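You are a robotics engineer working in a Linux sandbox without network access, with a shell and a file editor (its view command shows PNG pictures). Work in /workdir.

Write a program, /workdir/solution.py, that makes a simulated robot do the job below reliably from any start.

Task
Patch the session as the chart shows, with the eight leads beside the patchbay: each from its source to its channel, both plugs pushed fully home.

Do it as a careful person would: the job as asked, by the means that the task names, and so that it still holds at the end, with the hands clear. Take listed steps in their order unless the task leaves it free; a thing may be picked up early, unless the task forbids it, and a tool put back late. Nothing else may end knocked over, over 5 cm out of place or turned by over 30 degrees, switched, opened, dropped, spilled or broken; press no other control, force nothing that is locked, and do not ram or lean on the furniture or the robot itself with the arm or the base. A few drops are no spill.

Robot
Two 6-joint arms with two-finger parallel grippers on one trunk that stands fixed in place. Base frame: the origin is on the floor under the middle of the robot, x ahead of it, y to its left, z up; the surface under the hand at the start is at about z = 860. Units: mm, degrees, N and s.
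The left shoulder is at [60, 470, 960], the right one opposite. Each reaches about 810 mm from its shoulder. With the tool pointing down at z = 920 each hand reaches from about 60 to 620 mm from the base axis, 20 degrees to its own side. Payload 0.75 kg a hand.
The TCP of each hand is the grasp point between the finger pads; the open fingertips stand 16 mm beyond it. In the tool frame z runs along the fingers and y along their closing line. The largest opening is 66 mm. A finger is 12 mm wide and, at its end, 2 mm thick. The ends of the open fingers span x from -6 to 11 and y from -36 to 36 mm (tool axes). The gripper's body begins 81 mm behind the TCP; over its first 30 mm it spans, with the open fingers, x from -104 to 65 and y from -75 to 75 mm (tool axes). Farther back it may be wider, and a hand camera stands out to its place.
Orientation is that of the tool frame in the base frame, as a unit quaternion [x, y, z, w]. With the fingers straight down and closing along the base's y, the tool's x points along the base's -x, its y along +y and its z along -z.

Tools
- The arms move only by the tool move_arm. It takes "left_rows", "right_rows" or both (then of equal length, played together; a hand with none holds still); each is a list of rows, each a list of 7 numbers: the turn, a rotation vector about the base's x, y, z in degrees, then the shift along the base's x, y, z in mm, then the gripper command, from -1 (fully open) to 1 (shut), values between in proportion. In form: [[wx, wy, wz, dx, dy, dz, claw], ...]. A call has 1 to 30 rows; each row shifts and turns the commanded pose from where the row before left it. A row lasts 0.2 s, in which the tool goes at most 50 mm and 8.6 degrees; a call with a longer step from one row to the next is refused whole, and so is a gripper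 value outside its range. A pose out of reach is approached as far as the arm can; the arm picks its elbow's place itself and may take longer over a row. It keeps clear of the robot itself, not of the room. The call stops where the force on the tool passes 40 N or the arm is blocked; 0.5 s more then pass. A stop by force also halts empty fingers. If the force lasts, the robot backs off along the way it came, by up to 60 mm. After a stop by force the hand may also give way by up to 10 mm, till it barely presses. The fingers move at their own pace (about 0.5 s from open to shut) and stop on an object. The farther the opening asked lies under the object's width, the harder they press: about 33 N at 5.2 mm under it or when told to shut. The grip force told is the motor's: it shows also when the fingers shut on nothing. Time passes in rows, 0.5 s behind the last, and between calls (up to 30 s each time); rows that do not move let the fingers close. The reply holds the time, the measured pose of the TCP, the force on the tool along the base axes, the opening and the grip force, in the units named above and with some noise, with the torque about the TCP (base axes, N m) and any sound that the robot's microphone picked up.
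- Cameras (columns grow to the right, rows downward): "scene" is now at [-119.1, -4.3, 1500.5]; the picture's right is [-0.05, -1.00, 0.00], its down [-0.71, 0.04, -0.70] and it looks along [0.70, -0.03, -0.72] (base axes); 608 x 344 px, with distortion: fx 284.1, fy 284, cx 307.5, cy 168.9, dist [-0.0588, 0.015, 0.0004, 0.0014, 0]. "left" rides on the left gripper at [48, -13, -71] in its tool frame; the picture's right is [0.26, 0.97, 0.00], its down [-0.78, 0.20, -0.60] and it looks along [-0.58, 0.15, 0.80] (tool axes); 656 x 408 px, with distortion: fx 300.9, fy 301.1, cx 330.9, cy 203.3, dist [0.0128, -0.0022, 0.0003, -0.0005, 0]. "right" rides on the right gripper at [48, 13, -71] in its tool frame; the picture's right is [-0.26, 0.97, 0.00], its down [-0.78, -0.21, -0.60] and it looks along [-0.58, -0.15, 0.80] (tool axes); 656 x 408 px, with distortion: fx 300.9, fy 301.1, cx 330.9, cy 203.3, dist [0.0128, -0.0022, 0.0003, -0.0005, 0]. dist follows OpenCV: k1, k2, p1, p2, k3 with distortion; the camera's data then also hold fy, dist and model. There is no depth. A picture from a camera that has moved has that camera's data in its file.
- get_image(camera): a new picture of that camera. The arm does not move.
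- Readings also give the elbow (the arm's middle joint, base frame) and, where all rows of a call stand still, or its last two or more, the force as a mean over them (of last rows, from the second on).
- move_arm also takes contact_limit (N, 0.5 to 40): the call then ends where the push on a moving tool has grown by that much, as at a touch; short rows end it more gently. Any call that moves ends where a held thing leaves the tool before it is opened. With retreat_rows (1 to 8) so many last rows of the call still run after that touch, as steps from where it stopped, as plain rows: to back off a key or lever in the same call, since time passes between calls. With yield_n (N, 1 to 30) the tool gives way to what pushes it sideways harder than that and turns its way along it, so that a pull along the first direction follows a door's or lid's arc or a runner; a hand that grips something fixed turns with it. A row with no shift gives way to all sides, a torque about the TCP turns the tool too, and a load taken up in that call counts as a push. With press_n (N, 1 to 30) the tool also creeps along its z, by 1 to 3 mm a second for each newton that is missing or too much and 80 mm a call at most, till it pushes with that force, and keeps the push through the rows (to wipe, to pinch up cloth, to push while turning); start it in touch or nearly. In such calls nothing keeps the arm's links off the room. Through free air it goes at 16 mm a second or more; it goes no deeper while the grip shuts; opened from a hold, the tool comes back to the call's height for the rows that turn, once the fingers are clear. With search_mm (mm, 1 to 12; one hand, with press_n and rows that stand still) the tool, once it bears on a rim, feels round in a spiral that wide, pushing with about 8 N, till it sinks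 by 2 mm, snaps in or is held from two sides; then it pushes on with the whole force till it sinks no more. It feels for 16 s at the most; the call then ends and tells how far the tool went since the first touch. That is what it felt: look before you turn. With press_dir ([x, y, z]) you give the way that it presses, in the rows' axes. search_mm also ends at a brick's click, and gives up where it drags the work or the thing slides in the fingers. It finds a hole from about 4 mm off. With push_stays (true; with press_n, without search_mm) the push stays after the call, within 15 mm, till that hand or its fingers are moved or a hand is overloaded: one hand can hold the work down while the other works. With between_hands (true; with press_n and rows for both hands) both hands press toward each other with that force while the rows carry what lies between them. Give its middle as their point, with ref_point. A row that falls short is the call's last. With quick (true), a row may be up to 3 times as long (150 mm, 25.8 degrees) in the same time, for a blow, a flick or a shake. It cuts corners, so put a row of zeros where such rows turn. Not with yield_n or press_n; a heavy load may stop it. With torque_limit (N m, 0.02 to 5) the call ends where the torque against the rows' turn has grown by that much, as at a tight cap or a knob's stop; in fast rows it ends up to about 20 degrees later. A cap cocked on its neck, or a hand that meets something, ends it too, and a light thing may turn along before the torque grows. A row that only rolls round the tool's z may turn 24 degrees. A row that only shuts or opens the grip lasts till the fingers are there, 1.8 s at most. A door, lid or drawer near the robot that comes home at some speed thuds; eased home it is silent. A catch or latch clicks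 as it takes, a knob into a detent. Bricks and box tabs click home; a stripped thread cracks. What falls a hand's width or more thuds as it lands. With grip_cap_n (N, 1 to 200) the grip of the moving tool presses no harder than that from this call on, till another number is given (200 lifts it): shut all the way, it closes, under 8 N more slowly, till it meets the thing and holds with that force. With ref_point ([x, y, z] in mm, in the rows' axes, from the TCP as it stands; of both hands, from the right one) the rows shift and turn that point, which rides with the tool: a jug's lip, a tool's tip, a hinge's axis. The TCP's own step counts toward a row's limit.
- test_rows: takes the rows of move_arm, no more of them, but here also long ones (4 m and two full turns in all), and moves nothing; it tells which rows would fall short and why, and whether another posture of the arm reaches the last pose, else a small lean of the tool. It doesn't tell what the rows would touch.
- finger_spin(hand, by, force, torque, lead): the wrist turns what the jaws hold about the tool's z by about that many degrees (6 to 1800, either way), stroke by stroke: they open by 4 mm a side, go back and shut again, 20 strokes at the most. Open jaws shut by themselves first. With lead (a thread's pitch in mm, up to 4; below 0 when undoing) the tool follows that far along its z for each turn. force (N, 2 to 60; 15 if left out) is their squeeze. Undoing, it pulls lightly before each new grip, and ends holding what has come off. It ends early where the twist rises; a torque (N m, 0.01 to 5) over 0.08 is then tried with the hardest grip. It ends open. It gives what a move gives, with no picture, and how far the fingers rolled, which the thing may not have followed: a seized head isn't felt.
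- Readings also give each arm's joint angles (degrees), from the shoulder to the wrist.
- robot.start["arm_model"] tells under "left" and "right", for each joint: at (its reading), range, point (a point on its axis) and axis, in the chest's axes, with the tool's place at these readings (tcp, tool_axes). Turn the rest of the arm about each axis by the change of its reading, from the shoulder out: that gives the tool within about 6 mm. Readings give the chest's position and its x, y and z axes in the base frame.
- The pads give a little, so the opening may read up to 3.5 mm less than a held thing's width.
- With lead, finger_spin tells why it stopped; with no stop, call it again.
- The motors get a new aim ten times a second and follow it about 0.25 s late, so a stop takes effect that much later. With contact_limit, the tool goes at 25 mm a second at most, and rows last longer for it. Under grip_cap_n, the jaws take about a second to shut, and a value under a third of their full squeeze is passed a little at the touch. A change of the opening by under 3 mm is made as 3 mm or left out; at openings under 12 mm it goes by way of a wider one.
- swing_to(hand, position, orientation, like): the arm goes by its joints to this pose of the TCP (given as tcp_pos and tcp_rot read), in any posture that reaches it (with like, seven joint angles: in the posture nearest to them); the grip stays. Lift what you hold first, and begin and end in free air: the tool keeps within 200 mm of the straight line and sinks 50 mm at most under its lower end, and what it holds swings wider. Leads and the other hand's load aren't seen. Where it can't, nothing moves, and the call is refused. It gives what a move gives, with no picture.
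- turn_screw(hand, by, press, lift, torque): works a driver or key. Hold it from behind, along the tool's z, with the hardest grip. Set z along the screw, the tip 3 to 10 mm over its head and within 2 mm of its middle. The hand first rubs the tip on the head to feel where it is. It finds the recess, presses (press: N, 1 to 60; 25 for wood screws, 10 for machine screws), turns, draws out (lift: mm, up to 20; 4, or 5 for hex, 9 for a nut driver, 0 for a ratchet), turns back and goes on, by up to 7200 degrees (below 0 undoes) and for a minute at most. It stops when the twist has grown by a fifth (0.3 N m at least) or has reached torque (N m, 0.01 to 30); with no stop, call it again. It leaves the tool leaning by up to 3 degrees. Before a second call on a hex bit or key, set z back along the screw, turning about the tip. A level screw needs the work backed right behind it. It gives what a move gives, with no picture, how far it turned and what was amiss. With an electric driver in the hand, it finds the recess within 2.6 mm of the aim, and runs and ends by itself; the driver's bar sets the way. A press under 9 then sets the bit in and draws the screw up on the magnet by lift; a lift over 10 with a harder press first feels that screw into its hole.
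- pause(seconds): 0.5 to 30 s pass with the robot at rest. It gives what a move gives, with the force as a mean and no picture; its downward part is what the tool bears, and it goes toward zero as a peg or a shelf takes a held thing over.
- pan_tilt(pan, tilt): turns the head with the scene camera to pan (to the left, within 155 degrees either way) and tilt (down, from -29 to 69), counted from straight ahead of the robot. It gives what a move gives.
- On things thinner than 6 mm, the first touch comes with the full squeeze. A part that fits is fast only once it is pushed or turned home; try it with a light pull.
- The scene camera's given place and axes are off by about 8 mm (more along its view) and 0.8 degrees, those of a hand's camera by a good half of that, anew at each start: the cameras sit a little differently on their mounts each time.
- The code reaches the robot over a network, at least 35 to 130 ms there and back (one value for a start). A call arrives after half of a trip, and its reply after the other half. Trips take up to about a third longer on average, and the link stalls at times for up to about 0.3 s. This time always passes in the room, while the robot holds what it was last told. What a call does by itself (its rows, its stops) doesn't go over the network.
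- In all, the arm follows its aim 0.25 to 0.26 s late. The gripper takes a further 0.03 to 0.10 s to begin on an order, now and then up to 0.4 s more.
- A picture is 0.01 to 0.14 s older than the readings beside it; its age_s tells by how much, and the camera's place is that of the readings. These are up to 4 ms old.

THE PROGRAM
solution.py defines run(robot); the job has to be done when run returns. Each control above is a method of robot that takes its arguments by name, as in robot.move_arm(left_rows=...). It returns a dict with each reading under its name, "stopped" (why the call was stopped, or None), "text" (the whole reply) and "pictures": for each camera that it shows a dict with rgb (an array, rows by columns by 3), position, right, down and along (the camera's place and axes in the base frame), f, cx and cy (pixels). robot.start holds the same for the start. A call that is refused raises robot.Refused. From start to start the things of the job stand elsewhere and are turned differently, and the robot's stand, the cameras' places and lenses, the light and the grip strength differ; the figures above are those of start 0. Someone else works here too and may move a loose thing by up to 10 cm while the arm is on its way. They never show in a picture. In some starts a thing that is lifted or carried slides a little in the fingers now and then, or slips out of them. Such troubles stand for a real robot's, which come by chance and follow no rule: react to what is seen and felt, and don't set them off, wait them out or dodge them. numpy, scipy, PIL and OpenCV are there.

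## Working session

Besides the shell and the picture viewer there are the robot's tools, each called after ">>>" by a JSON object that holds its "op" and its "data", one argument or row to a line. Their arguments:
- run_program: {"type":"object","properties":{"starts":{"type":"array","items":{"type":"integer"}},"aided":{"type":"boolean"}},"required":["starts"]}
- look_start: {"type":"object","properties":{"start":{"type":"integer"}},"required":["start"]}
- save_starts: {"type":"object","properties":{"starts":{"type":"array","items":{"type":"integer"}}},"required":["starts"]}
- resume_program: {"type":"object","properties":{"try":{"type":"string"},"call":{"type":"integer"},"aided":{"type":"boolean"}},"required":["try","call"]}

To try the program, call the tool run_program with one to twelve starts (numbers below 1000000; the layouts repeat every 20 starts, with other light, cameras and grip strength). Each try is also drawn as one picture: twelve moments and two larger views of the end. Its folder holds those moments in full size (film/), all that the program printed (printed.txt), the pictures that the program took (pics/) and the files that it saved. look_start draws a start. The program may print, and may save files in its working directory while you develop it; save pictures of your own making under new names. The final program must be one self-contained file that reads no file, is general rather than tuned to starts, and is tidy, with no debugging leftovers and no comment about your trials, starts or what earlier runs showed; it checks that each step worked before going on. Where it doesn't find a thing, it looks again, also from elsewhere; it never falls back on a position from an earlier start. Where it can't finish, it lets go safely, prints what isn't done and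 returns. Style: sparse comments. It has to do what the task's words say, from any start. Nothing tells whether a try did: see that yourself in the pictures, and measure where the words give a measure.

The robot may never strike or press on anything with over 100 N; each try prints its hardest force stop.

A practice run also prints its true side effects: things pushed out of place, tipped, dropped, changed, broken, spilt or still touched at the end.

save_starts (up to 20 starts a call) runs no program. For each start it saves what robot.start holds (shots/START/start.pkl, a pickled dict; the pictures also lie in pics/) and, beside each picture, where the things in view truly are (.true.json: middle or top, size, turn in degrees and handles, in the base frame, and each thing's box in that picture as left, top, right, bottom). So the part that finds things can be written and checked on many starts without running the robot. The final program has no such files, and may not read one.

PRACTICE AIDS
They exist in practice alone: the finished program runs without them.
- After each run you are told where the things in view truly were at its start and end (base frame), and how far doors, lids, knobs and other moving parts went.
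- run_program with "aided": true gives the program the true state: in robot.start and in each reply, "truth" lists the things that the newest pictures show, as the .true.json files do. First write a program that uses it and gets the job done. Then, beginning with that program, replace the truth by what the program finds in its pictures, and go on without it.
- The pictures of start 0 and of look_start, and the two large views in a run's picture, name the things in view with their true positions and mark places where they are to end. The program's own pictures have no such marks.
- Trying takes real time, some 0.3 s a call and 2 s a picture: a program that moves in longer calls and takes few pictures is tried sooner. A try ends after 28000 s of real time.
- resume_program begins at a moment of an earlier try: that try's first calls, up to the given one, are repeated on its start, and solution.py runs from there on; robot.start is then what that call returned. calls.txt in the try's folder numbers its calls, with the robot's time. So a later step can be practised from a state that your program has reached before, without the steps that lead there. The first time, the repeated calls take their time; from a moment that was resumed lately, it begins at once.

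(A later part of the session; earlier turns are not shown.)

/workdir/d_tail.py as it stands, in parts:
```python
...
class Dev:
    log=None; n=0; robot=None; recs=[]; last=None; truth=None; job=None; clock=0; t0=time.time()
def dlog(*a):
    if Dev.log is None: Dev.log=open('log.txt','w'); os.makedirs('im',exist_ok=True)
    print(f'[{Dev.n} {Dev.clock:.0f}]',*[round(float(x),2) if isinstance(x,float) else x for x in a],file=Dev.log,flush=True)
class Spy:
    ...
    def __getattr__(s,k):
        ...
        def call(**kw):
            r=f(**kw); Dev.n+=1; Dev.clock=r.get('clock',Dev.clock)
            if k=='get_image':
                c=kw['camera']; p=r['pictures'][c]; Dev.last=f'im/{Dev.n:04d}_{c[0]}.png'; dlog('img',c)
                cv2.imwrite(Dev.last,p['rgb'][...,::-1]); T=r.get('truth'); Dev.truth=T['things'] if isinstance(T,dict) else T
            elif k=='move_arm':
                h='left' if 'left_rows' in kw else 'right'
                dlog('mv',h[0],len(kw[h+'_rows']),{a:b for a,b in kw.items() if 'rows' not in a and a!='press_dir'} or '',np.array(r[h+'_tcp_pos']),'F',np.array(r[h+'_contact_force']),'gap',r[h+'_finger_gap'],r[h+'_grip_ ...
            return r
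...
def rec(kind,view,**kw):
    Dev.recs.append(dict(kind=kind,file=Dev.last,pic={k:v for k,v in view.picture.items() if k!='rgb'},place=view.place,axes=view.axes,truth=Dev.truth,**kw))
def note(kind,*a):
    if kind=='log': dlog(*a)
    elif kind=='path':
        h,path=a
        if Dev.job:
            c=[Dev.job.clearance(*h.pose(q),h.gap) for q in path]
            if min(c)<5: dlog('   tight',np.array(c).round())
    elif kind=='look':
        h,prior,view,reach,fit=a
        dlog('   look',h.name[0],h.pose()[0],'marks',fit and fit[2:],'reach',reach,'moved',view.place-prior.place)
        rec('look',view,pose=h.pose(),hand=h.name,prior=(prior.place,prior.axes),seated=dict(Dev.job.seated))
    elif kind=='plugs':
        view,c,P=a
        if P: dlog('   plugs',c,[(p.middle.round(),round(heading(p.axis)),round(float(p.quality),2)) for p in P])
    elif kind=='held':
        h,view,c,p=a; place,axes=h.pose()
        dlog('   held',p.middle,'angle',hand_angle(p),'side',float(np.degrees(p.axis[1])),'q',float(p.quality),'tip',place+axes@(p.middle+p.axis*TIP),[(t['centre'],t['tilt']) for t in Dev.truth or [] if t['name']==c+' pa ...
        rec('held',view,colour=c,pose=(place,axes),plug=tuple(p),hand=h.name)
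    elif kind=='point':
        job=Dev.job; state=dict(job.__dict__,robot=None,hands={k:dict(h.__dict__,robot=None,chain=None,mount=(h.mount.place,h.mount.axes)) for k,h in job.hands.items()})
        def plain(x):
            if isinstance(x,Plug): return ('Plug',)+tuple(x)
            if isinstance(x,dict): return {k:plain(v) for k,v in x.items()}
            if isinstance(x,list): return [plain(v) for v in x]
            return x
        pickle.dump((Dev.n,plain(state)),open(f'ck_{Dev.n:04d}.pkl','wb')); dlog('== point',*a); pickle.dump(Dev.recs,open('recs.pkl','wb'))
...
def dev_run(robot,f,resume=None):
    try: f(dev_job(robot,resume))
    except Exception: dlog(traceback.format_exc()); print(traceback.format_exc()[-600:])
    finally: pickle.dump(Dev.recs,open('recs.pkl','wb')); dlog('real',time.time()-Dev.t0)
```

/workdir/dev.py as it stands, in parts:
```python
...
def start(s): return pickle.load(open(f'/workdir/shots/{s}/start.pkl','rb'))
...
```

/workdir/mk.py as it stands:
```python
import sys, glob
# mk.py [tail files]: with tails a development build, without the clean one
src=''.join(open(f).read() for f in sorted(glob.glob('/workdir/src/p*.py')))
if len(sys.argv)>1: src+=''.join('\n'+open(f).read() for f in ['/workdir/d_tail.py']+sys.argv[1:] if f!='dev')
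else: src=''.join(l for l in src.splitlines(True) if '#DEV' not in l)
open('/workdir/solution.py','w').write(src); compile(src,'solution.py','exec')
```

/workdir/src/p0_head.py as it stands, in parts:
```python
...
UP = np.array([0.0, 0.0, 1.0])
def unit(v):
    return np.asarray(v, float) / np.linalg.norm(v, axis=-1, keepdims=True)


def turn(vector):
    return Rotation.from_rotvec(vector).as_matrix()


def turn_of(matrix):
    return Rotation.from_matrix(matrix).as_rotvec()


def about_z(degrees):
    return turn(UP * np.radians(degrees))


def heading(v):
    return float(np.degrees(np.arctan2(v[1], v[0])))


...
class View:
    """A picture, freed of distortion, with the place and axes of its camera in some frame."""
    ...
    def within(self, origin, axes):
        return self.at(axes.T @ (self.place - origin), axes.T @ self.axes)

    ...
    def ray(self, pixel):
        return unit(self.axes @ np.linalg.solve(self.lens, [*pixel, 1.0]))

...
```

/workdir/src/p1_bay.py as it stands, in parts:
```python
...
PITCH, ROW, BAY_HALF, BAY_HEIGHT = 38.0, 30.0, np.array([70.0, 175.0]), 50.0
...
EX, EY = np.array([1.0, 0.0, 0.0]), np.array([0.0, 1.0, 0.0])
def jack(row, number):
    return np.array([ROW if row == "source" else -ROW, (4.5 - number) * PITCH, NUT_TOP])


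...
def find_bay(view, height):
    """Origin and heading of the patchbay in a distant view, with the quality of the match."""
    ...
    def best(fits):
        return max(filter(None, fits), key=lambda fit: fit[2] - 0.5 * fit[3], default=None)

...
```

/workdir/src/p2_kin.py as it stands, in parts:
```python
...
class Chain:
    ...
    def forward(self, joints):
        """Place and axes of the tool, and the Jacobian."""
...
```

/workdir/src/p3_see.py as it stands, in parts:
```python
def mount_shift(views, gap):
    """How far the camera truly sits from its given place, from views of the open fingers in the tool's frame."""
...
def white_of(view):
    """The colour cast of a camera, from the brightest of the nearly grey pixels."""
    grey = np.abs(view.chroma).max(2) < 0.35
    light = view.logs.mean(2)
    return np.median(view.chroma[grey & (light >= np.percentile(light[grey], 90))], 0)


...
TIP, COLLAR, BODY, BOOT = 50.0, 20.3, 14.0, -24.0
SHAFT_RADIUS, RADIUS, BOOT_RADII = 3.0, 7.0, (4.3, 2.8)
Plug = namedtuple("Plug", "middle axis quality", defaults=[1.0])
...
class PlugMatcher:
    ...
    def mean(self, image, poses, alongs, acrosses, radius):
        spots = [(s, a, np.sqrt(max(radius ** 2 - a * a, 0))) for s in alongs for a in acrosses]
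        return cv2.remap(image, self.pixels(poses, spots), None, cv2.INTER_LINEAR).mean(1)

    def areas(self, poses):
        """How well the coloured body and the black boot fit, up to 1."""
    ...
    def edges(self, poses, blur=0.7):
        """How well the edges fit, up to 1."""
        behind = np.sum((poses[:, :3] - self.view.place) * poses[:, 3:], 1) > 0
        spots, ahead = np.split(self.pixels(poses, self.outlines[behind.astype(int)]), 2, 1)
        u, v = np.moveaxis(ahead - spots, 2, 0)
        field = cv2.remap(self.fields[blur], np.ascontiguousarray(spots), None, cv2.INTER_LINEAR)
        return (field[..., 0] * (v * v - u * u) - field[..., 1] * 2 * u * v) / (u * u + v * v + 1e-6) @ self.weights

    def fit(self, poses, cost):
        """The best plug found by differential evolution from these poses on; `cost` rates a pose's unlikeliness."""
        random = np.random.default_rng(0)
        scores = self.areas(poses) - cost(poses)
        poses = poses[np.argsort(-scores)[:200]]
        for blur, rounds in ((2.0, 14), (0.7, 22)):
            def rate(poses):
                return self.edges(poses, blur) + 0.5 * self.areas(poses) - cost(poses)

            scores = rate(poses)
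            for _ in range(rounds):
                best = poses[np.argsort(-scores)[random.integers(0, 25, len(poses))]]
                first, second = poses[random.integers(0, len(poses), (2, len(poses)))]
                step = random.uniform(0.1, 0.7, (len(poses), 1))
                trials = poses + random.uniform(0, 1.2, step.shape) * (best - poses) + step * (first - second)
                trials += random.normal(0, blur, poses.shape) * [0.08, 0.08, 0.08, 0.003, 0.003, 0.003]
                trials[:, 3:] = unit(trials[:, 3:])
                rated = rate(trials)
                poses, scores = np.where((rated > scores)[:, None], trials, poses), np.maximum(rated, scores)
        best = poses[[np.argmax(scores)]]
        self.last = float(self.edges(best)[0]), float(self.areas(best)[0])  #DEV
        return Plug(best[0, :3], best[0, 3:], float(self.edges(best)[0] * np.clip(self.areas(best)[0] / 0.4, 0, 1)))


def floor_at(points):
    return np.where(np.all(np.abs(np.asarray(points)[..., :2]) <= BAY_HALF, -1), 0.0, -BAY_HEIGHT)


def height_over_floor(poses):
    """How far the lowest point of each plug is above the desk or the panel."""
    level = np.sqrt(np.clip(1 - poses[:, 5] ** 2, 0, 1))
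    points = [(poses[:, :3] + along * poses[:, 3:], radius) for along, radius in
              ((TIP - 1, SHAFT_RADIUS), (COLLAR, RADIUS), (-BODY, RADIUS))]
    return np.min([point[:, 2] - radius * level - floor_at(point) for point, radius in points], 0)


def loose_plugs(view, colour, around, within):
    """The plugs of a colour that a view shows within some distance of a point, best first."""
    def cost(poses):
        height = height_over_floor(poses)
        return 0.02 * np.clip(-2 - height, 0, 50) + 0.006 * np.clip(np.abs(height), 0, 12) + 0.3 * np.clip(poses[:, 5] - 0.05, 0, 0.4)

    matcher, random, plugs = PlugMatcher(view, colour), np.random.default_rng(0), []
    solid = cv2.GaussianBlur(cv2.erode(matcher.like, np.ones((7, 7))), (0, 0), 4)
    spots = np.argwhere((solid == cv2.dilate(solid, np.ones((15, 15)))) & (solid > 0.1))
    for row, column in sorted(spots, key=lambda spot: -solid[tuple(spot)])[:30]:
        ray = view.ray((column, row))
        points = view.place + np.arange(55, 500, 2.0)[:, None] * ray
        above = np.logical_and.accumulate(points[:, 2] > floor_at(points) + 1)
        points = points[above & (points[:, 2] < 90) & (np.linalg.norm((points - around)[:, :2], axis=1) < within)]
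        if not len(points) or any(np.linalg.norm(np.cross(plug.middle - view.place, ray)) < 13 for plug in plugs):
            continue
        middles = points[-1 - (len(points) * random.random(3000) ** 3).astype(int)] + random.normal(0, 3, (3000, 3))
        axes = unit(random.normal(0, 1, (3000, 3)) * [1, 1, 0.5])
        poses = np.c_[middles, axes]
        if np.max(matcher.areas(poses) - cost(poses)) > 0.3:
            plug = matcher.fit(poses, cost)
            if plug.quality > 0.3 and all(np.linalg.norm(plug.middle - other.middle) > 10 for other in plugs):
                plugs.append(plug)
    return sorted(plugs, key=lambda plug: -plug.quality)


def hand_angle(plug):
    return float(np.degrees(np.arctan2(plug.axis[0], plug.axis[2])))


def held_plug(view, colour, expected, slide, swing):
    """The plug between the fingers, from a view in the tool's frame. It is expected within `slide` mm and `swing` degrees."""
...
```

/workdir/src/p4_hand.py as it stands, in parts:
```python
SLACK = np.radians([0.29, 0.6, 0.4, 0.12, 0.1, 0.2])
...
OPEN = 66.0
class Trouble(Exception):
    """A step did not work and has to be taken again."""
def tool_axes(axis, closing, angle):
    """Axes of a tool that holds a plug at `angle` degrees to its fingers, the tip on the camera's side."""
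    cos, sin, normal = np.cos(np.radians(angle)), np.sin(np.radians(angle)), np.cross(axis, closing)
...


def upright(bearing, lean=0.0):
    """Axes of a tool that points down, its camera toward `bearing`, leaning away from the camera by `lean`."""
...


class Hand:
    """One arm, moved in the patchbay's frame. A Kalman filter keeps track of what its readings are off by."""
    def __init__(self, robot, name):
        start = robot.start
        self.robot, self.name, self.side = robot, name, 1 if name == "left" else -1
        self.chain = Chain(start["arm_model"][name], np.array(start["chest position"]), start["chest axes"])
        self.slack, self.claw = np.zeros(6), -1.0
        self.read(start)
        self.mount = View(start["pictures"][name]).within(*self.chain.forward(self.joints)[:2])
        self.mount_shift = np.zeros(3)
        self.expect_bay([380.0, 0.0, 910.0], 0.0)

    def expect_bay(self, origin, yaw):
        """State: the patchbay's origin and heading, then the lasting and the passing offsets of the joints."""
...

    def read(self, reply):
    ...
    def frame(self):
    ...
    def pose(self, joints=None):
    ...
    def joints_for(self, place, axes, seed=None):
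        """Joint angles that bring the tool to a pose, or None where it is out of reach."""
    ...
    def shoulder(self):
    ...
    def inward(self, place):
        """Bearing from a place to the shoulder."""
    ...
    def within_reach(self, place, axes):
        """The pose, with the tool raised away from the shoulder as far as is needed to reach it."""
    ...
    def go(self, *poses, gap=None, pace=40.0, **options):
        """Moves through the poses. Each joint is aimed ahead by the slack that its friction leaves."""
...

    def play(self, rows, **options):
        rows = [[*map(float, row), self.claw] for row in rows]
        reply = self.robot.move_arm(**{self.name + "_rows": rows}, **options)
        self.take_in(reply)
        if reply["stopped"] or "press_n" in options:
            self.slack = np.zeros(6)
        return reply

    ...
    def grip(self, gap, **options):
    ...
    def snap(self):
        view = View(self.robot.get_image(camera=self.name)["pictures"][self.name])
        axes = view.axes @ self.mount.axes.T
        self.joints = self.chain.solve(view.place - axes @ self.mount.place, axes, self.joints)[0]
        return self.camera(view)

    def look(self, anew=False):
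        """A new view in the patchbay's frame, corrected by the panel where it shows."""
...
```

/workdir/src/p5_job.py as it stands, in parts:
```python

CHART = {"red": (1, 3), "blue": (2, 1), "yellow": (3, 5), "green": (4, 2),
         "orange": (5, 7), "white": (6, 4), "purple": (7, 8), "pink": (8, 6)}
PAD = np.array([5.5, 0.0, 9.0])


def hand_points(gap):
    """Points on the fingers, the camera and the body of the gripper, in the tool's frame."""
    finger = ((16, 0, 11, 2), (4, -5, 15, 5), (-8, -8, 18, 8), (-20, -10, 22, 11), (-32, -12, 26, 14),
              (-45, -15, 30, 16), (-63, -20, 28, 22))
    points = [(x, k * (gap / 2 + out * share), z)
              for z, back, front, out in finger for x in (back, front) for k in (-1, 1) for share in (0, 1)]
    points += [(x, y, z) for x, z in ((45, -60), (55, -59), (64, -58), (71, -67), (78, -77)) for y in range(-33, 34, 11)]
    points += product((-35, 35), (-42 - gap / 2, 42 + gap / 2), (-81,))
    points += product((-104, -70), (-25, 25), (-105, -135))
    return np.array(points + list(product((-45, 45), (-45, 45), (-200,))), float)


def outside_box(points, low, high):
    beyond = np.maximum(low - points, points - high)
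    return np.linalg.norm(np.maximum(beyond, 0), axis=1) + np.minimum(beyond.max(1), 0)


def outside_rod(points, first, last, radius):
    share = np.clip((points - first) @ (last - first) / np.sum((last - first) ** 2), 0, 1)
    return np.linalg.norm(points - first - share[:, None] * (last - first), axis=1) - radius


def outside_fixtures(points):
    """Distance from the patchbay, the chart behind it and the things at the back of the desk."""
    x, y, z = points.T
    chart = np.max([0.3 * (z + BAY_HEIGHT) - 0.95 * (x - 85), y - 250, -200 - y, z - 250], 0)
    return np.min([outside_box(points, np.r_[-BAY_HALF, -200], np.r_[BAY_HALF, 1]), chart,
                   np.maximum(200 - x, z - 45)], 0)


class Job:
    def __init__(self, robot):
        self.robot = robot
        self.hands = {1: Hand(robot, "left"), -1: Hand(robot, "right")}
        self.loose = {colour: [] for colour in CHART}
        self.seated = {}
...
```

View /workdir/v/a.png

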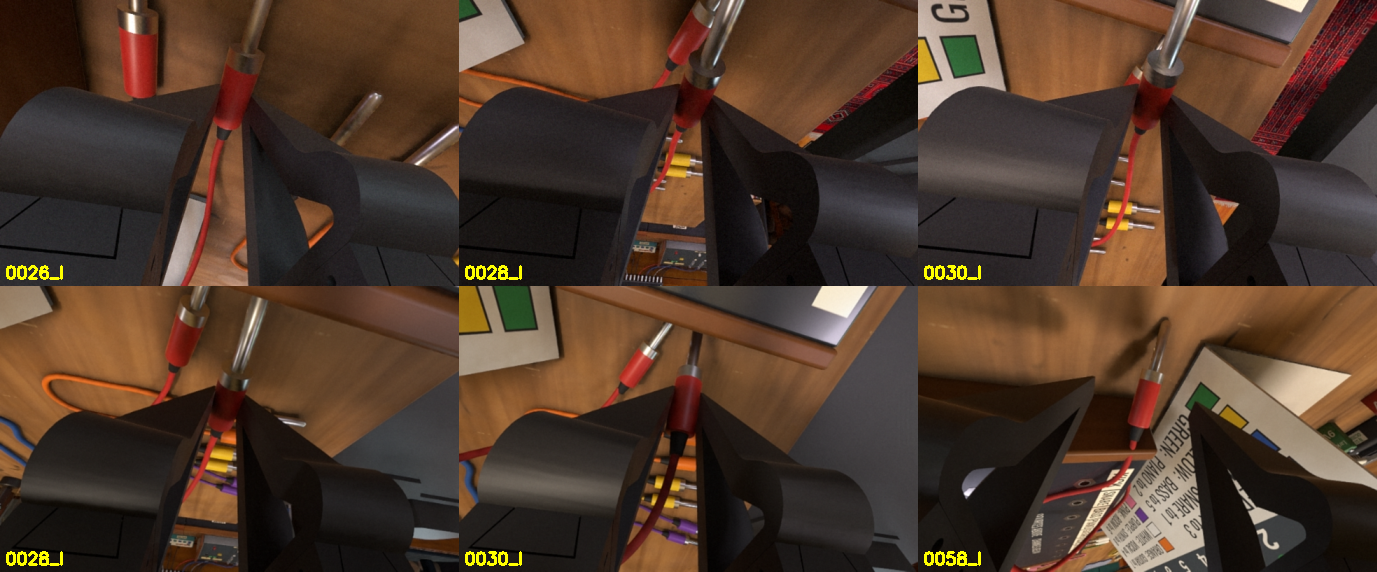

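```bash
cd /workdir && python3 - <<'E'
s=open('src/p4_hand.py').read()
s=s.replace("FLEX = ","COMPLIANCE = np.radians([0.47, 0.28, 0.17, 1.1, 0.8, 1.8])\nFLEX = ")
s=s.replace("""        self.mount_shift = np.zeros(3)
""","""        self.mount_shift, self.white, self.aim = np.zeros(3), np.array([0.09, -0.1]), self.joints
""")
a=s.index('    def go('); b=s.index('    def play(')
s=s[:a]+'''    def go(self, *poses, gap=None, pace=40.0, push=0.0, touching=False, **options):
        """Moves through the poses. Each joint is aimed ahead by its friction and by its share of a downward push."""
        path, rows = self.path(poses, pace), []
        note("path", self, path)  #DEV
        self.claw = self.claw if gap is None else 1 - 2 * gap / OPEN
        place, axes, _ = self.chain.forward(self.aim if touching else self.joints + self.slack)
        for before, joints in zip(path, path[1:]):
            self.slack = np.clip(self.slack + 15 * (joints - before), -SLACK, SLACK)
            self.aim = joints + self.slack - COMPLIANCE * self.chain.forward(joints)[2][2] * push / 1000
            next_place, next_axes, _ = self.chain.forward(self.aim)
            row = np.r_[np.degrees(turn_of(next_axes @ axes.T)), next_place - place]
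            parts = int(max(np.linalg.norm(row[:3]) / 8.55, np.linalg.norm(row[3:]) / 49.5)) + 1
            rows += [row / parts] * parts
            place, axes = next_place, next_axes
        for first in range(0, len(rows), 30):
            reply = self.play(rows[first:first + 30], **options)
            if reply["stopped"]:
                raise Trouble("the arm was stopped")
        return reply

'''+s[b:]
s=s.replace("            self.slack = np.zeros(6)\n        return reply","            self.slack, self.aim = np.zeros(6), self.joints\n        return reply")
s=s.replace('["pictures"][self.name])\n        axes','["pictures"][self.name], self.white)\n        axes')
open('src/p4_hand.py','w').write(s)

s=open('src/p3_see.py').read()
s=s.replace('''        self.last = float(self.edges(best)[0]), float(self.areas(best)[0])  #DEV
        return Plug(best[0, :3], best[0, 3:], float(self.edges(best)[0] * np.clip(self.areas(best)[0] / 0.4, 0, 1)))''',
'''        shaft = 0 if self.colour == "white" else self.mean(self.like, best, (28, 34, 40, 46), (-1, 1), SHAFT_RADIUS)
        quality = self.edges(best) * np.clip(self.areas(best) / 0.4, 0, 1) * np.clip(1.2 - shaft, 0, 1)
        return Plug(best[0, :3], best[0, 3:], float(quality[0]))''')
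s=s.replace('''                plugs.append(plug)
    return''','''                plugs.append(settled(plug, ray))
    return''')
s=s.replace('''def loose_plugs(''','''def settled(plug, ray):
    """The plug slid along the line of sight onto the desk or the panel, if it is that close to lying there."""
    axis = unit(plug.axis * [1, 1, 0]) if abs(plug.axis[2]) < 0.08 else plug.axis
    height = height_over_floor(np.r_[plug.middle, axis][None])[0]
    if not -10 < height < 3 or ray[2] > -0.4:
        return plug
    return Plug(plug.middle - ray * height / ray[2], axis, plug.quality)


def loose_plugs(''')
open('src/p3_see.py','w').write(s)

open('src/p5_job.py','w').write('''

CHART = {"red": (1, 3), "blue": (2, 1), "yellow": (3, 5), "green": (4, 2),
         "orange": (5, 7), "white": (6, 4), "purple": (7, 8), "pink": (8, 6)}
PAD = np.array([5.5, 0.0, 9.0])
SURE = 0.43


def hand_points(gap):
    """Points on the fingers, the camera and the body of the gripper, in the tool's frame."""
    finger = ((16, 0, 11, 2), (4, -5, 15, 5), (-8, -8, 18, 8), (-20, -10, 22, 11), (-32, -12, 26, 14),
              (-45, -15, 30, 16), (-63, -20, 28, 22))
    points = [(x, k * (gap / 2 + out * share), z)
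              for z, back, front, out in finger for x in (back, front) for k in (-1, 1) for share in (0, 1)]
    points += [(x, y, z) for x, z in ((45, -60), (55, -59), (64, -58), (71, -67), (78, -77)) for y in range(-33, 34, 11)]
    points += product((-35, 35), (-42 - gap / 2, 42 + gap / 2), (-81,))
    points += product((-104, -70), (-25, 25), (-105, -135))
    return np.array(points + list(product((-45, 45), (-45, 45), (-200,))), float)


def outside_rod(points, first, last, radius):
    share = np.clip((points - first) @ (last - first) / np.sum((last - first) ** 2), 0, 1)
    return np.linalg.norm(points - first - share[..., None] * (last - first), axis=-1) - radius


def outside_fixtures(points):
    """Distance from the patchbay's sides, the chart behind it and the things at the back; floors may be touched."""
    x, y, z = np.moveaxis(points, -1, 0)
    bay = np.max([np.abs(x) - BAY_HALF[0], np.abs(y) - BAY_HALF[1], np.where(z > -1.5, z + 8, z)], 0)
    chart = np.max([0.3 * (z + BAY_HEIGHT) - 0.95 * (x - 85), y - 250, -200 - y, z - 250], 0)
    return np.min([bay, chart, np.maximum(200 - x, z - 45), z + BAY_HEIGHT + 10], 0)


def tip_of(plug):
    return plug.middle + plug.axis * TIP


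class Job:
    def __init__(self, robot):
        self.robot = robot
        self.hands = {1: Hand(robot, "left"), -1: Hand(robot, "right")}
        self.loose = {colour: [] for colour in CHART}
        self.seated = {}

    def clearance(self, place, axes, gap, but=None):
        """Distance of the hand from what it could hit, for one pose or many."""
        points = place[..., None, :] + hand_points(gap) @ np.swapaxes(axes, -1, -2)
        rods = [(jack(*key), jack(*key) + UP * height, radius) for key in self.seated for height, radius in ((28, RADIUS), (42, 4))]
        for plug in sum(self.loose.values(), []):
            if plug is not but and np.linalg.norm(place - plug.middle, axis=-1).min() < 120:
                rods += [(plug.middle - 10 * plug.axis, plug.middle + 15 * plug.axis, RADIUS), (plug.middle, tip_of(plug), 2)]
        return np.min([outside_fixtures(points)] + [outside_rod(points, *rod) for rod in rods], 0).min(-1)

    def park(self, hand):
        place = hand.shoulder() + about_z(-15 * hand.side) @ [210, 0, 150]
        hand.go((place, upright(180)), gap=OPEN)

    def set_out(self):
        for hand in self.hands.values():
            self.park(hand)
        origin, yaw, quality = find_bay(View(self.robot.get_image(camera="scene")["pictures"]["scene"]), 910)
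        note("log", "bay", origin, yaw, quality)  #DEV
        for hand in self.hands.values():
            hand.expect_bay(origin, yaw)
            views = [hand.snap()]
            hand.go(hand.within_reach(np.array([-30, hand.side * 300, 130]), upright(180, -15)))
            views.append(hand.snap())
            shift = mount_shift([view.at(hand.mount.place, hand.mount.axes) for view in views], hand.gap)
            note("log", "mount", shift)  #DEV
            hand.mount_shift = shift
            hand.go(hand.within_reach(np.array([-20, hand.side * 160, 120]), upright(hand.side * 80, -10)))
            hand.white = hand.white + white_of(hand.look(anew=True))
            self.survey(hand, np.array([0, hand.side * 260, -43]), CHART)
            if hand.side == 1 and getattr(self, "one", 0): return  #DEV

    def survey(self, hand, spot, colours):
        hand.go(hand.within_reach(np.r_[spot[:2] - [25, 0], 110], upright(180, -15)), gap=OPEN)
        self.sight(hand.look(), colours, spot, 150)

    def sight(self, view, colours, around, within):
        for colour in colours:
            fresh = [plug for plug in loose_plugs(view, colour, around, within) if plug.quality > SURE
                     and all(np.linalg.norm(plug.middle - jack(*key) - UP * COLLAR) > 12 for key in self.seated)]
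            note("plugs", view, colour, fresh)  #DEV
            old = [plug for plug in self.loose[colour]
                   if all(np.linalg.norm(plug.middle - new.middle) > 18 for new in fresh)]
            self.loose[colour] = (fresh + old)[:2 - list(self.seated.values()).count(colour)]

    def grasp(self, hand, plug):
        """The tool's pose and opening for a loose plug, chosen to keep clear of what is around it."""
        level, options = unit(np.cross(plug.axis + 1e-3 * EX, UP)), []
        for angle, roll, skew in product((28, 40, 55, 70, 80, 90, 100, 110), range(-180, 180, 10), (0, -12, 12)):
            axes = tool_axes(plug.axis, turn(plug.axis * np.radians(roll)) @ unit(np.cross(np.cross(plug.axis, level), plug.axis)), angle)
            slant = np.degrees(np.arccos(-axes[2, 2]))
            if slant < 50:
                cost = 0.03 * abs(angle - 28) + 1.5 * (angle > 45) + (slant / 25) ** 2 + 4 * abs(axes[2, 1]) + 0.2 * abs(skew)
                options.append((cost, axes @ about_z(skew)))
        costs, axes = (np.array(part) for part in zip(*options))
        choices = []
        for gap in (30, 22):
            corners = plug.middle + (hand_points(gap)[:8] - PAD) @ axes.swapaxes(1, 2)
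            short = np.clip((floor_at(corners) - corners[..., 2]).max(1), 0, None) / -axes[:, 2, 2]
            places = plug.middle - axes @ PAD - axes[..., 2] * short[:, None]
            room = np.min([self.clearance(places - axes[..., 2] * back, axes, gap, plug) for back in (0, 20, 55)], 0)
            total = costs + 0.3 * (30 - gap) + np.clip(9 - room, 0, None) + 0.5 * short + 3 * np.clip(short - 4, 0, None)
            choices += zip(total, room, places, axes, [gap] * len(axes))
        for cost, room, place, axes, gap in sorted(choices, key=lambda choice: choice[0])[:300]:
            if all(hand.joints_for(place - axes[:, 2] * back, axes) is not None for back in (0, 30)):
                note("log", "grasp", cost, room, gap, np.degrees(np.arccos([axes[:, 2] @ plug.axis, -axes[2, 2]])))  #DEV
                return place, axes, gap
        raise Trouble("a plug is out of reach")

    def pick(self, hand, colour, plug):
        place, axes, gap = self.grasp(hand, plug)
        hover = place - axes[:, 2] * 55 + axes[:, 0] * 20 * (axes[:, 0] @ plug.axis) ** 2
        hand.go(hand.within_reach(np.r_[hover[:2], max(hover[2] + 40, 80)], axes), hand.within_reach(hover, axes), gap=44)
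        self.sight(hand.look(), [colour], plug.middle, 60)
        plug = min(self.loose[colour], key=lambda other: np.linalg.norm(other.middle - plug.middle))
        place, axes, gap = self.grasp(hand, plug)
        hand.go((place - axes[:, 2] * 30, axes), (place - axes[:, 2] * 25, axes), (place - UP * 1, axes), gap=gap, pace=14)
        place, axes = hand.pose()
        note("log", "picked at", axes.T @ (plug.middle - place))  #DEV
        hand.grip(0)
        self.loose[colour] = [other for other in self.loose[colour] if other is not plug]
        if not 9.5 < hand.gap < 13.5:
            raise Trouble("the fingers missed the plug")
        held = Plug(axes.T @ (plug.middle - place) * [1, 0, 1], unit(axes.T @ plug.axis * [1, 0, 1]))
        hand.go(hand.within_reach(np.r_[place[:2], max(place[2] + 40, 45)], axes), touching=True)
        return self.in_hand(hand, colour, held, 4, 8)

    def pivot(self, hand, colour, held, angle):
        """Turns the plug toward the line of the fingers, by its tip against the patchbay's cheek."""
        out, first = hand.side * EY, hand_angle(held)
        spot, poses = out * BAY_HALF[1] - UP * 22, []
        for share in np.linspace(0, 1, 7):
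            axes = upright(heading(-out), np.clip(first - 65, 0, 25) * (1 - share))
            now = np.radians(first + (angle - first) * share)
            axis = np.array([np.sin(now), 0, np.cos(now)])
            poses.append((spot - out * (2 - 3 * share) - axes @ (held.middle + axis * (TIP - 3)) + out * 2, axes))
        place, axes = poses[0]
        hand.go((place + out * 25 + UP * 45, axes), (place + out * 22 + UP * 5, axes), (place + out * 12, axes), pace=30)
        hand.go(*poses, pace=10, grip_cap_n=10)
        place, axes = poses[-1]
        hand.go((place + out * 12, axes), (place + out * 16 + UP * 30, axes), pace=20, touching=True, grip_cap_n=200)
        return self.in_hand(hand, colour, Plug(held.middle, axis), 4, 10)

    def stance(self, hand, target, held):
        """The tool's axes that hold the plug upright over a jack, clear of the plugs around it."""
        options, tip = [], tip_of(held)
        for swing in range(-60, 61, 10):
            axes = upright(hand.inward(target) + swing, hand_angle(held))
            room = self.clearance(target - UP * 30 - axes @ tip, axes, 22)
            options.append((0.05 * abs(swing) + max(0.0, 8 - room), room, axes))
        for _, room, axes in sorted(options, key=lambda option: option[0]):
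            if hand.joints_for(target + UP * 12 - axes @ tip, axes) is not None:
                note("log", "stance", room, heading(axes[:, 0]) - hand.inward(target))  #DEV
                return axes
        raise Trouble("a jack is out of reach")

    def in_hand(self, hand, colour, held, slide, swing):
        view = hand.look().within(*hand.pose())
        held = held_plug(view, colour, held, slide, swing)
        note("held", hand, view, colour, held)  #DEV
        return held
''')

s=open('d_tail.py').read()
s=s.replace("log=None;","log=None; calls=[];")
s=s.replace("            if k=='get_image':\n","            Dev.calls.append((Dev.n,k,kw,{a:b for a,b in r.items() if a not in('pictures','text')}))\n            if k=='get_image':\n")
s=s.replace("place=view.place,axes=view.axes,truth","place=view.place,axes=view.axes,white=Dev.job.hands[1 if Dev.last[-5]=='l' else -1].white,truth")
s=s.replace("finally: pickle.dump(Dev.recs,open('recs.pkl','wb'));","finally: pickle.dump(Dev.recs,open('recs.pkl','wb')); pickle.dump(Dev.calls,open('calls.pkl','wb'));")
s=s.replace("round(heading(p.axis)),","round(heading(p.axis)),round(np.degrees(np.arcsin(p.axis[2]))),")
s=s.replace("if min(c)<5:","if min(c)<3:")
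s=s.replace("        dlog('   look',h.name[0],h.pose()[0],'marks',fit and fit[2:],'reach',reach,'moved',view.place-prior.place)\n","        if fit: dlog('   look',h.name[0],h.pose()[0],'marks',fit[2:],'reach',reach,'moved',view.place-prior.place)\n")
s=s.replace("; dlog('img',c)","")
open('d_tail.py','w').write(s)
E
cat > e.py <<'E'
def truth(h,tag):
    v=h.look(); T=[t for t in Dev.truth or [] if t['name']=='red patch plug']; p,A=h.pose(); o,F,_=h.frame()
    t=min(T,key=lambda t:np.linalg.norm(t['centre']-(o+F@p))) if T else None
    dlog('T',tag,'tip',p+A@tip_of(Dev.held)-Dev.target,'lean',np.degrees((A@Dev.held.axis)[:2]),t and (t['centre'],t['tilt']))
    return t
def exp(job):
    job.one=1; job.set_out()
    h=job.hands[1]
    plug=max(job.loose['red'],key=lambda p:p.middle[1])
    held=job.pick(h,'red',plug); held=job.pivot(h,'red',held,25); note('point')
    for key in (('source',1),('channel',2),('source',2),('channel',3)):
        target=Dev.target=jack(*key); dlog('=====',key)
        held=Plug(held.middle*[1,0,1],unit(held.axis*[1,0,1]))
        axes=job.stance(h,target,held); tip=tip_of(held)
        at=lambda z:(target+UP*z-axes@tip,axes)
        h.go(h.within_reach(*at(45)),h.within_reach(*at(22)),pace=30)
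        Dev.held=job.in_hand(h,'red',held,1.5,2); tip=tip_of(Dev.held)
        h.go(at(10),pace=10); truth(h,10)
        h.go(at(3),pace=10); truth(h,3)
        for z in (-8,-17,-26): h.go(at(z),pace=6,touching=z<-8); truth(h,z)
        for f in (6,12,18,24,30):
            z=(h.pose()[0]+h.pose()[1]@tip)[2]
            r=h.go(at(z-1),push=f,touching=True); r2=h.play([np.zeros(6)]*2); truth(h,'F%d'%f)
            if r.get('heard') or r2.get('heard'): break
        z=(h.pose()[0]+h.pose()[1]@tip)[2]
        h.go(at(z+.5),touching=True); truth(h,'rest')
        for f in (10,18,26,32):
            h.go(at(z+3),push=-f,touching=True); t=truth(h,'pull%d'%f)
            if (h.pose()[0]+h.pose()[1]@tip)[2]>z+6: break
        h.go(at(25),pace=10,touching=True); held=job.in_hand(h,'red',held,3,5); note('point')
def run(robot): dev_run(robot,exp)
E
python3 mk.py e.py && cat > t11.py <<'E'
from dev import *
class Fake:
    Refused=Exception
    def __init__(s,n): s.start=start(n)
J=Job(Fake(0)); H=J.hands[1]; H.expect_bay([371,38,910],4)
def note(k,*a):
    if k=='log': print(*a)
for m,a in (([-26,271,-43],[-.96,-.29,0]),([11,196,-38],[-.95,.25,-.18]),([56,200,-17],[.18,.75,-.64]),([0,190,2],[0,.1,-1]),([0,0,7],[1,0,0]),([0,220,-43],[0,1,0]),([0,220,-43],[.6,-.8,0]),([0,184,-43],[-1,0,0])):
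    t=time.time(); J.grasp(H,Plug(np.array(m,float),unit(a))); print('   %.2f'%(time.time()-t))
E
python3 t11.py
```

```text
   0.07
   0.07
   0.07
   0.07
   0.07
   0.07
   0.07
   0.07<string>:730: RuntimeWarning: invalid value encountered in arccos
```

```bash
cd /workdir && sed -i 's/slant = np.degrees(np.arccos(-axes\[2, 2\]))/slant = np.degrees(np.arccos(np.clip(-axes[2, 2], -1, 1)))/' src/p5_job.py && sed -i 's/^for m,a in/import dev; dev.note=note\nfor m,a in/; s/; print(.   %.2f.%(time.time()-t))//' t11.py && python3 t11.py && python3 mk.py e.py
```

```text
grasp 3.36 10.0 30 [90.  0.]
grasp 11.515171646948957 5.396272201963029 22 [90.   22.44]
grasp 1.895962730972055 9.22021272568114 30 [40.   17.42]
grasp 1.9552724211000765 8.866928062584384 30 [28.   33.71]
grasp 4.359999999999999 8.0 30 [90.  0.]
grasp 3.36 10.0 30 [90.  0.]
grasp 3.36 10.0 30 [90.  0.]
grasp 52.00235952159653 -23.323085463760204 22 [90. 30.]
```

```bash
cd /workdir && sed -i 's/cost = 0.03 \* abs(angle - 28) + 1.5 \* (angle > 45)/cost = 0.02 * abs(angle - 28) + 0.04 * max(angle - 60, 0) + 1.5 * (angle > 45)/' src/p5_job.py && python3 mk.py e.py
```

```text
(no output)
```

>>> {"op": "run_program", "data": {
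  "starts": [0,1,3,12],
  "aided": true
}}

```text
start 0: the program ran to its end; ended at 124 s after 164 calls; force stops 0; side effects: patch red lead a is still touched; picture: runs/012_start0/film.png
truly, at the start (base frame, mm): red patch lead middle [408.0, 325.0, 863.0]; red patch plug middle [302.0, 308.0, 866.0], turned 110.0 degrees; red patch plug middle [313.0, 274.0, 866.0], turned 109.0 degrees; blue patch lead middle [445.0, -180.0, 863.0]; blue patch plug middle [339.0, -163.0, 866.0], turned 91.0 degrees; blue patch plug middle [340.0, -199.0, 866.0], turned 91.0 degrees; yellow patch lead middle [457.0, 444.0, 863.0]; yellow patch plug middle [351.0, 462.0, 866.0], turned 90.0 degrees; yellow patch plug middle [351.0, 426.0, 866.0], turned 90.0 degrees; green patch lead middle [457.0, -324.0, 863.0]; green patch plug middle [351.0, -306.0, 866.0], turned 90.0 degrees; green patch plug middle [351.0, -342.0, 866.0], turned 90.0 degrees; orange patch lead middle [457.0, 372.0, 865.0]; orange patch plug middle [351.0, 390.0, 866.0], turned 90.0 degrees; orange patch plug middle [351.0, 354.0, 866.0], turned 90.0 degrees; white patch lead middle [455.0, -253.0, 863.0]
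truly, at the end (base frame, mm): red patch lead middle [380.0, 168.0, 952.0]; red patch plug middle [318.0, 102.0, 971.0], turned -31.0 degrees; red patch plug middle [337.0, 247.0, 867.0], turned -95.0 degrees; blue patch lead middle [445.0, -180.0, 863.0]; blue patch plug middle [339.0, -163.0, 866.0], turned 91.0 degrees; blue patch plug middle [340.0, -199.0, 866.0], turned 91.0 degrees; yellow patch lead middle [457.0, 444.0, 863.0]; yellow patch plug middle [351.0, 462.0, 866.0], turned 90.0 degrees; yellow patch plug middle [351.0, 426.0, 866.0], turned 90.0 degrees; green patch lead middle [457.0, -324.0, 863.0]; green patch plug middle [351.0, -306.0, 866.0], turned 90.0 degrees; green patch plug middle [351.0, -342.0, 866.0], turned 90.0 degrees; orange patch lead middle [457.0, 377.0, 863.0]; orange patch plug middle [351.0, 390.0, 866.0], turned 90.0 degrees; orange patch plug middle [351.0, 355.0, 866.0], turned 95.0 degrees; white patch lead middle [455.0, -253.0, 863.0]

start 1: the program ran to its end; ended at 118 s after 139 calls; force stops 0; side effects: patch red lead a is still touched; picture: runs/012_start1/film.png
truly, at the start (base frame, mm): red patch lead middle [429.0, 197.0, 898.0]; red patch plug middle [338.0, 214.0, 866.0], turned 90.0 degrees; red patch plug middle [339.0, 178.0, 866.0], turned 90.0 degrees; blue patch lead middle [447.0, -245.0, 863.0]; blue patch plug middle [338.0, -242.0, 866.0], turned 105.0 degrees; blue patch plug middle [347.0, -277.0, 866.0], turned 105.0 degrees; yellow patch lead middle [407.0, 343.0, 864.0]; yellow patch plug middle [301.0, 362.0, 866.0], turned 89.0 degrees; yellow patch plug middle [301.0, 326.0, 866.0], turned 90.0 degrees; green patch lead middle [407.0, -424.0, 863.0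]; green patch plug middle [301.0, -406.0, 866.0], turned 90.0 degrees; green patch plug middle [301.0, -442.0, 866.0], turned 90.0 degrees; orange patch lead middle [398.0, 276.0, 863.0]; orange patch plug middle [290.0, 288.0, 866.0], turned 93.0 degrees; orange patch plug middle [292.0, 252.0, 866.0], turned 93.0 degrees; white patch lead middle [541.0, -343.0, 863.0]
truly, at the end (base frame, mm): red patch lead middle [336.0, 56.0, 929.0]; red patch plug middle [285.0, 32.0, 927.0], turned -41.0 degrees; blue patch lead middle [447.0, -245.0, 863.0]; blue patch plug middle [338.0, -242.0, 866.0], turned 105.0 degrees; blue patch plug middle [347.0, -277.0, 866.0], turned 105.0 degrees; yellow patch lead middle [407.0, 343.0, 864.0]; green patch lead middle [407.0, -424.0, 863.0]; green patch plug middle [301.0, -406.0, 866.0], turned 90.0 degrees; green patch plug middle [301.0, -442.0, 866.0], turned 90.0 degrees; orange patch lead middle [398.0, 276.0, 863.0]; orange patch plug middle [290.0, 288.0, 866.0], turned 93.0 degrees; orange patch plug middle [292.0, 252.0, 866.0], turned 93.0 degrees; white patch lead middle [541.0, -343.0, 863.0]; white patch plug middle [433.0, -335.0, 866.0], turned 95.0 degrees; white patch plug middle [437.0, -371.0, 866.0], turned 96.0 degrees; purple patch lead middle [364.0, 402.0, 863.0]
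Traceback (most recent call last):
  File "solution.py", line 870, in dev_run
    try: f(dev_job(robot,resume))
         ~^^^^^^^^^^^^^^^^^^^^^^^
  File "solution.py", line 896, in exp
    r=h.go(at(z-1),push=f,touching=True); r2=h.play([np.zeros(6)]*2); truth(h,'F%d'%f)
  File "solution.py", line 570, in go
    path, rows = self.path(poses, pace), []
                 ~~~~~~~~~^^^^^^^^^^^^^
  File "solution.py", line 557, in path
    raise Trouble("a place is out of reach")
<run_path>.Trouble: a place is out of reach

start 3: the program ran to its end; ended at 40 s after 26 calls; force stops 0; side effects: patch red lead a is still touched; picture: runs/012_start3/film.png
truly, at the start (base frame, mm): red patch lead middle [512.0, 271.0, 891.0]; red patch plug middle [415.0, 288.0, 866.0], turned 90.0 degrees; red patch plug middle [415.0, 252.0, 866.0], turned 90.0 degrees; blue patch lead middle [507.0, -180.0, 863.0]; blue patch plug middle [401.0, -162.0, 866.0], turned 90.0 degrees; blue patch plug middle [401.0, -198.0, 866.0], turned 90.0 degrees; yellow patch lead middle [501.0, 447.0, 863.0]; yellow patch plug middle [394.0, 462.0, 866.0], turned 92.0 degrees; yellow patch plug middle [395.0, 426.0, 866.0], turned 92.0 degrees; green patch lead middle [507.0, -324.0, 864.0]; green patch plug middle [401.0, -306.0, 866.0], turned 90.0 degrees; green patch plug middle [401.0, -342.0, 866.0], turned 90.0 degrees; orange patch lead middle [552.0, 363.0, 863.0]; orange patch plug middle [446.0, 383.0, 866.0], turned 89.0 degrees; orange patch plug middle [445.0, 347.0, 866.0], turned 89.0 degrees; white patch lead middle [507.0, -252.0, 863.0]
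truly, at the end (base frame, mm): red patch lead middle [503.0, 183.0, 948.0]; red patch plug middle [442.0, 178.0, 949.0], turned -41.0 degrees; blue patch lead middle [507.0, -180.0, 863.0]; blue patch plug middle [401.0, -162.0, 866.0], turned 90.0 degrees; blue patch plug middle [401.0, -198.0, 866.0], turned 90.0 degrees; yellow patch lead middle [501.0, 447.0, 863.0]; yellow patch plug middle [394.0, 462.0, 866.0], turned 92.0 degrees; yellow patch plug middle [395.0, 426.0, 866.0], turned 92.0 degrees; green patch lead middle [507.0, -324.0, 864.0]; green patch plug middle [401.0, -306.0, 866.0], turned 90.0 degrees; green patch plug middle [401.0, -342.0, 866.0], turned 90.0 degrees; orange patch lead middle [552.0, 363.0, 863.0]; orange patch plug middle [446.0, 383.0, 866.0], turned 89.0 degrees; orange patch plug middle [445.0, 347.0, 866.0], turned 89.0 degrees; white patch lead middle [507.0, -252.0, 863.0]; white patch plug middle [401.0, -234.0, 866.0], turned 90.0 degrees
Traceback (most recent call last):
  File "solution.py", line 870, in dev_run
    try: f(dev_job(robot,resume))
         ~^^^^^^^^^^^^^^^^^^^^^^^
  File "solution.py", line 893, in exp
    for z in (-8,-17,-26): h.go(at(z),pace=6,touching=z<-8); truth(h,z)
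                           ~~~~^^^^^^^^^^^^^^^^^^^^^^^^^^^^
  File "solution.py", line 570, in go
    path, rows = self.path(poses, pace), []
                 ~~~~~~~~~^^^^^^^^^^^^^
  File "solution.py", line 557, in path
    raise Trouble("a place is out of reach")
<run_path>.Trouble: a place is out of reach

start 12: the program ran to its end; ended at 137 s after 164 calls; force stops 0; side effects: patch red lead a is still touched; picture: runs/012_start12/film.png
truly, at the start (base frame, mm): red patch lead middle [407.0, 199.0, 863.0]; red patch plug middle [301.0, 218.0, 866.0], turned 90.0 degrees; red patch plug middle [301.0, 182.0, 866.0], turned 90.0 degrees; blue patch lead middle [379.0, -263.0, 863.0]; blue patch plug middle [273.0, -245.0, 866.0], turned 90.0 degrees; blue patch plug middle [273.0, -281.0, 866.0], turned 90.0 degrees; yellow patch lead middle [396.0, 339.0, 863.0]; yellow patch plug middle [291.0, 363.0, 866.0], turned 81.0 degrees; yellow patch plug middle [289.0, 327.0, 866.0], turned 89.0 degrees; green patch lead middle [407.0, -424.0, 863.0]; green patch plug middle [301.0, -406.0, 866.0], turned 90.0 degrees; green patch plug middle [301.0, -442.0, 866.0], turned 90.0 degrees; orange patch lead middle [407.0, 272.0, 863.0]; orange patch plug middle [301.0, 290.0, 866.0], turned 90.0 degrees; orange patch plug middle [301.0, 254.0, 866.0], turned 90.0 degrees; white patch lead middle [453.0, -350.0, 863.0]
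truly, at the end (base frame, mm): red patch lead middle [328.0, 99.0, 941.0]; red patch plug middle [263.0, 37.0, 970.0], turned -41.0 degrees; red patch plug middle [292.0, 188.0, 867.0], turned -105.0 degrees; blue patch lead middle [380.0, -270.0, 863.0]; blue patch plug middle [275.0, -246.0, 867.0], turned 86.0 degrees; blue patch plug middle [273.0, -281.0, 866.0], turned 90.0 degrees; yellow patch lead middle [396.0, 339.0, 863.0]; yellow patch plug middle [291.0, 363.0, 866.0], turned 81.0 degrees; yellow patch plug middle [289.0, 327.0, 866.0], turned 89.0 degrees; green patch lead middle [407.0, -424.0, 863.0]; green patch plug middle [301.0, -406.0, 866.0], turned 90.0 degrees; green patch plug middle [301.0, -442.0, 866.0], turned 90.0 degrees; orange patch lead middle [407.0, 272.0, 863.0]; orange patch plug middle [301.0, 290.0, 866.0], turned 90.0 degrees; orange patch plug middle [301.0, 254.0, 866.0], turned 90.0 degrees; white patch lead middle [453.0, -350.0, 863.0]
```

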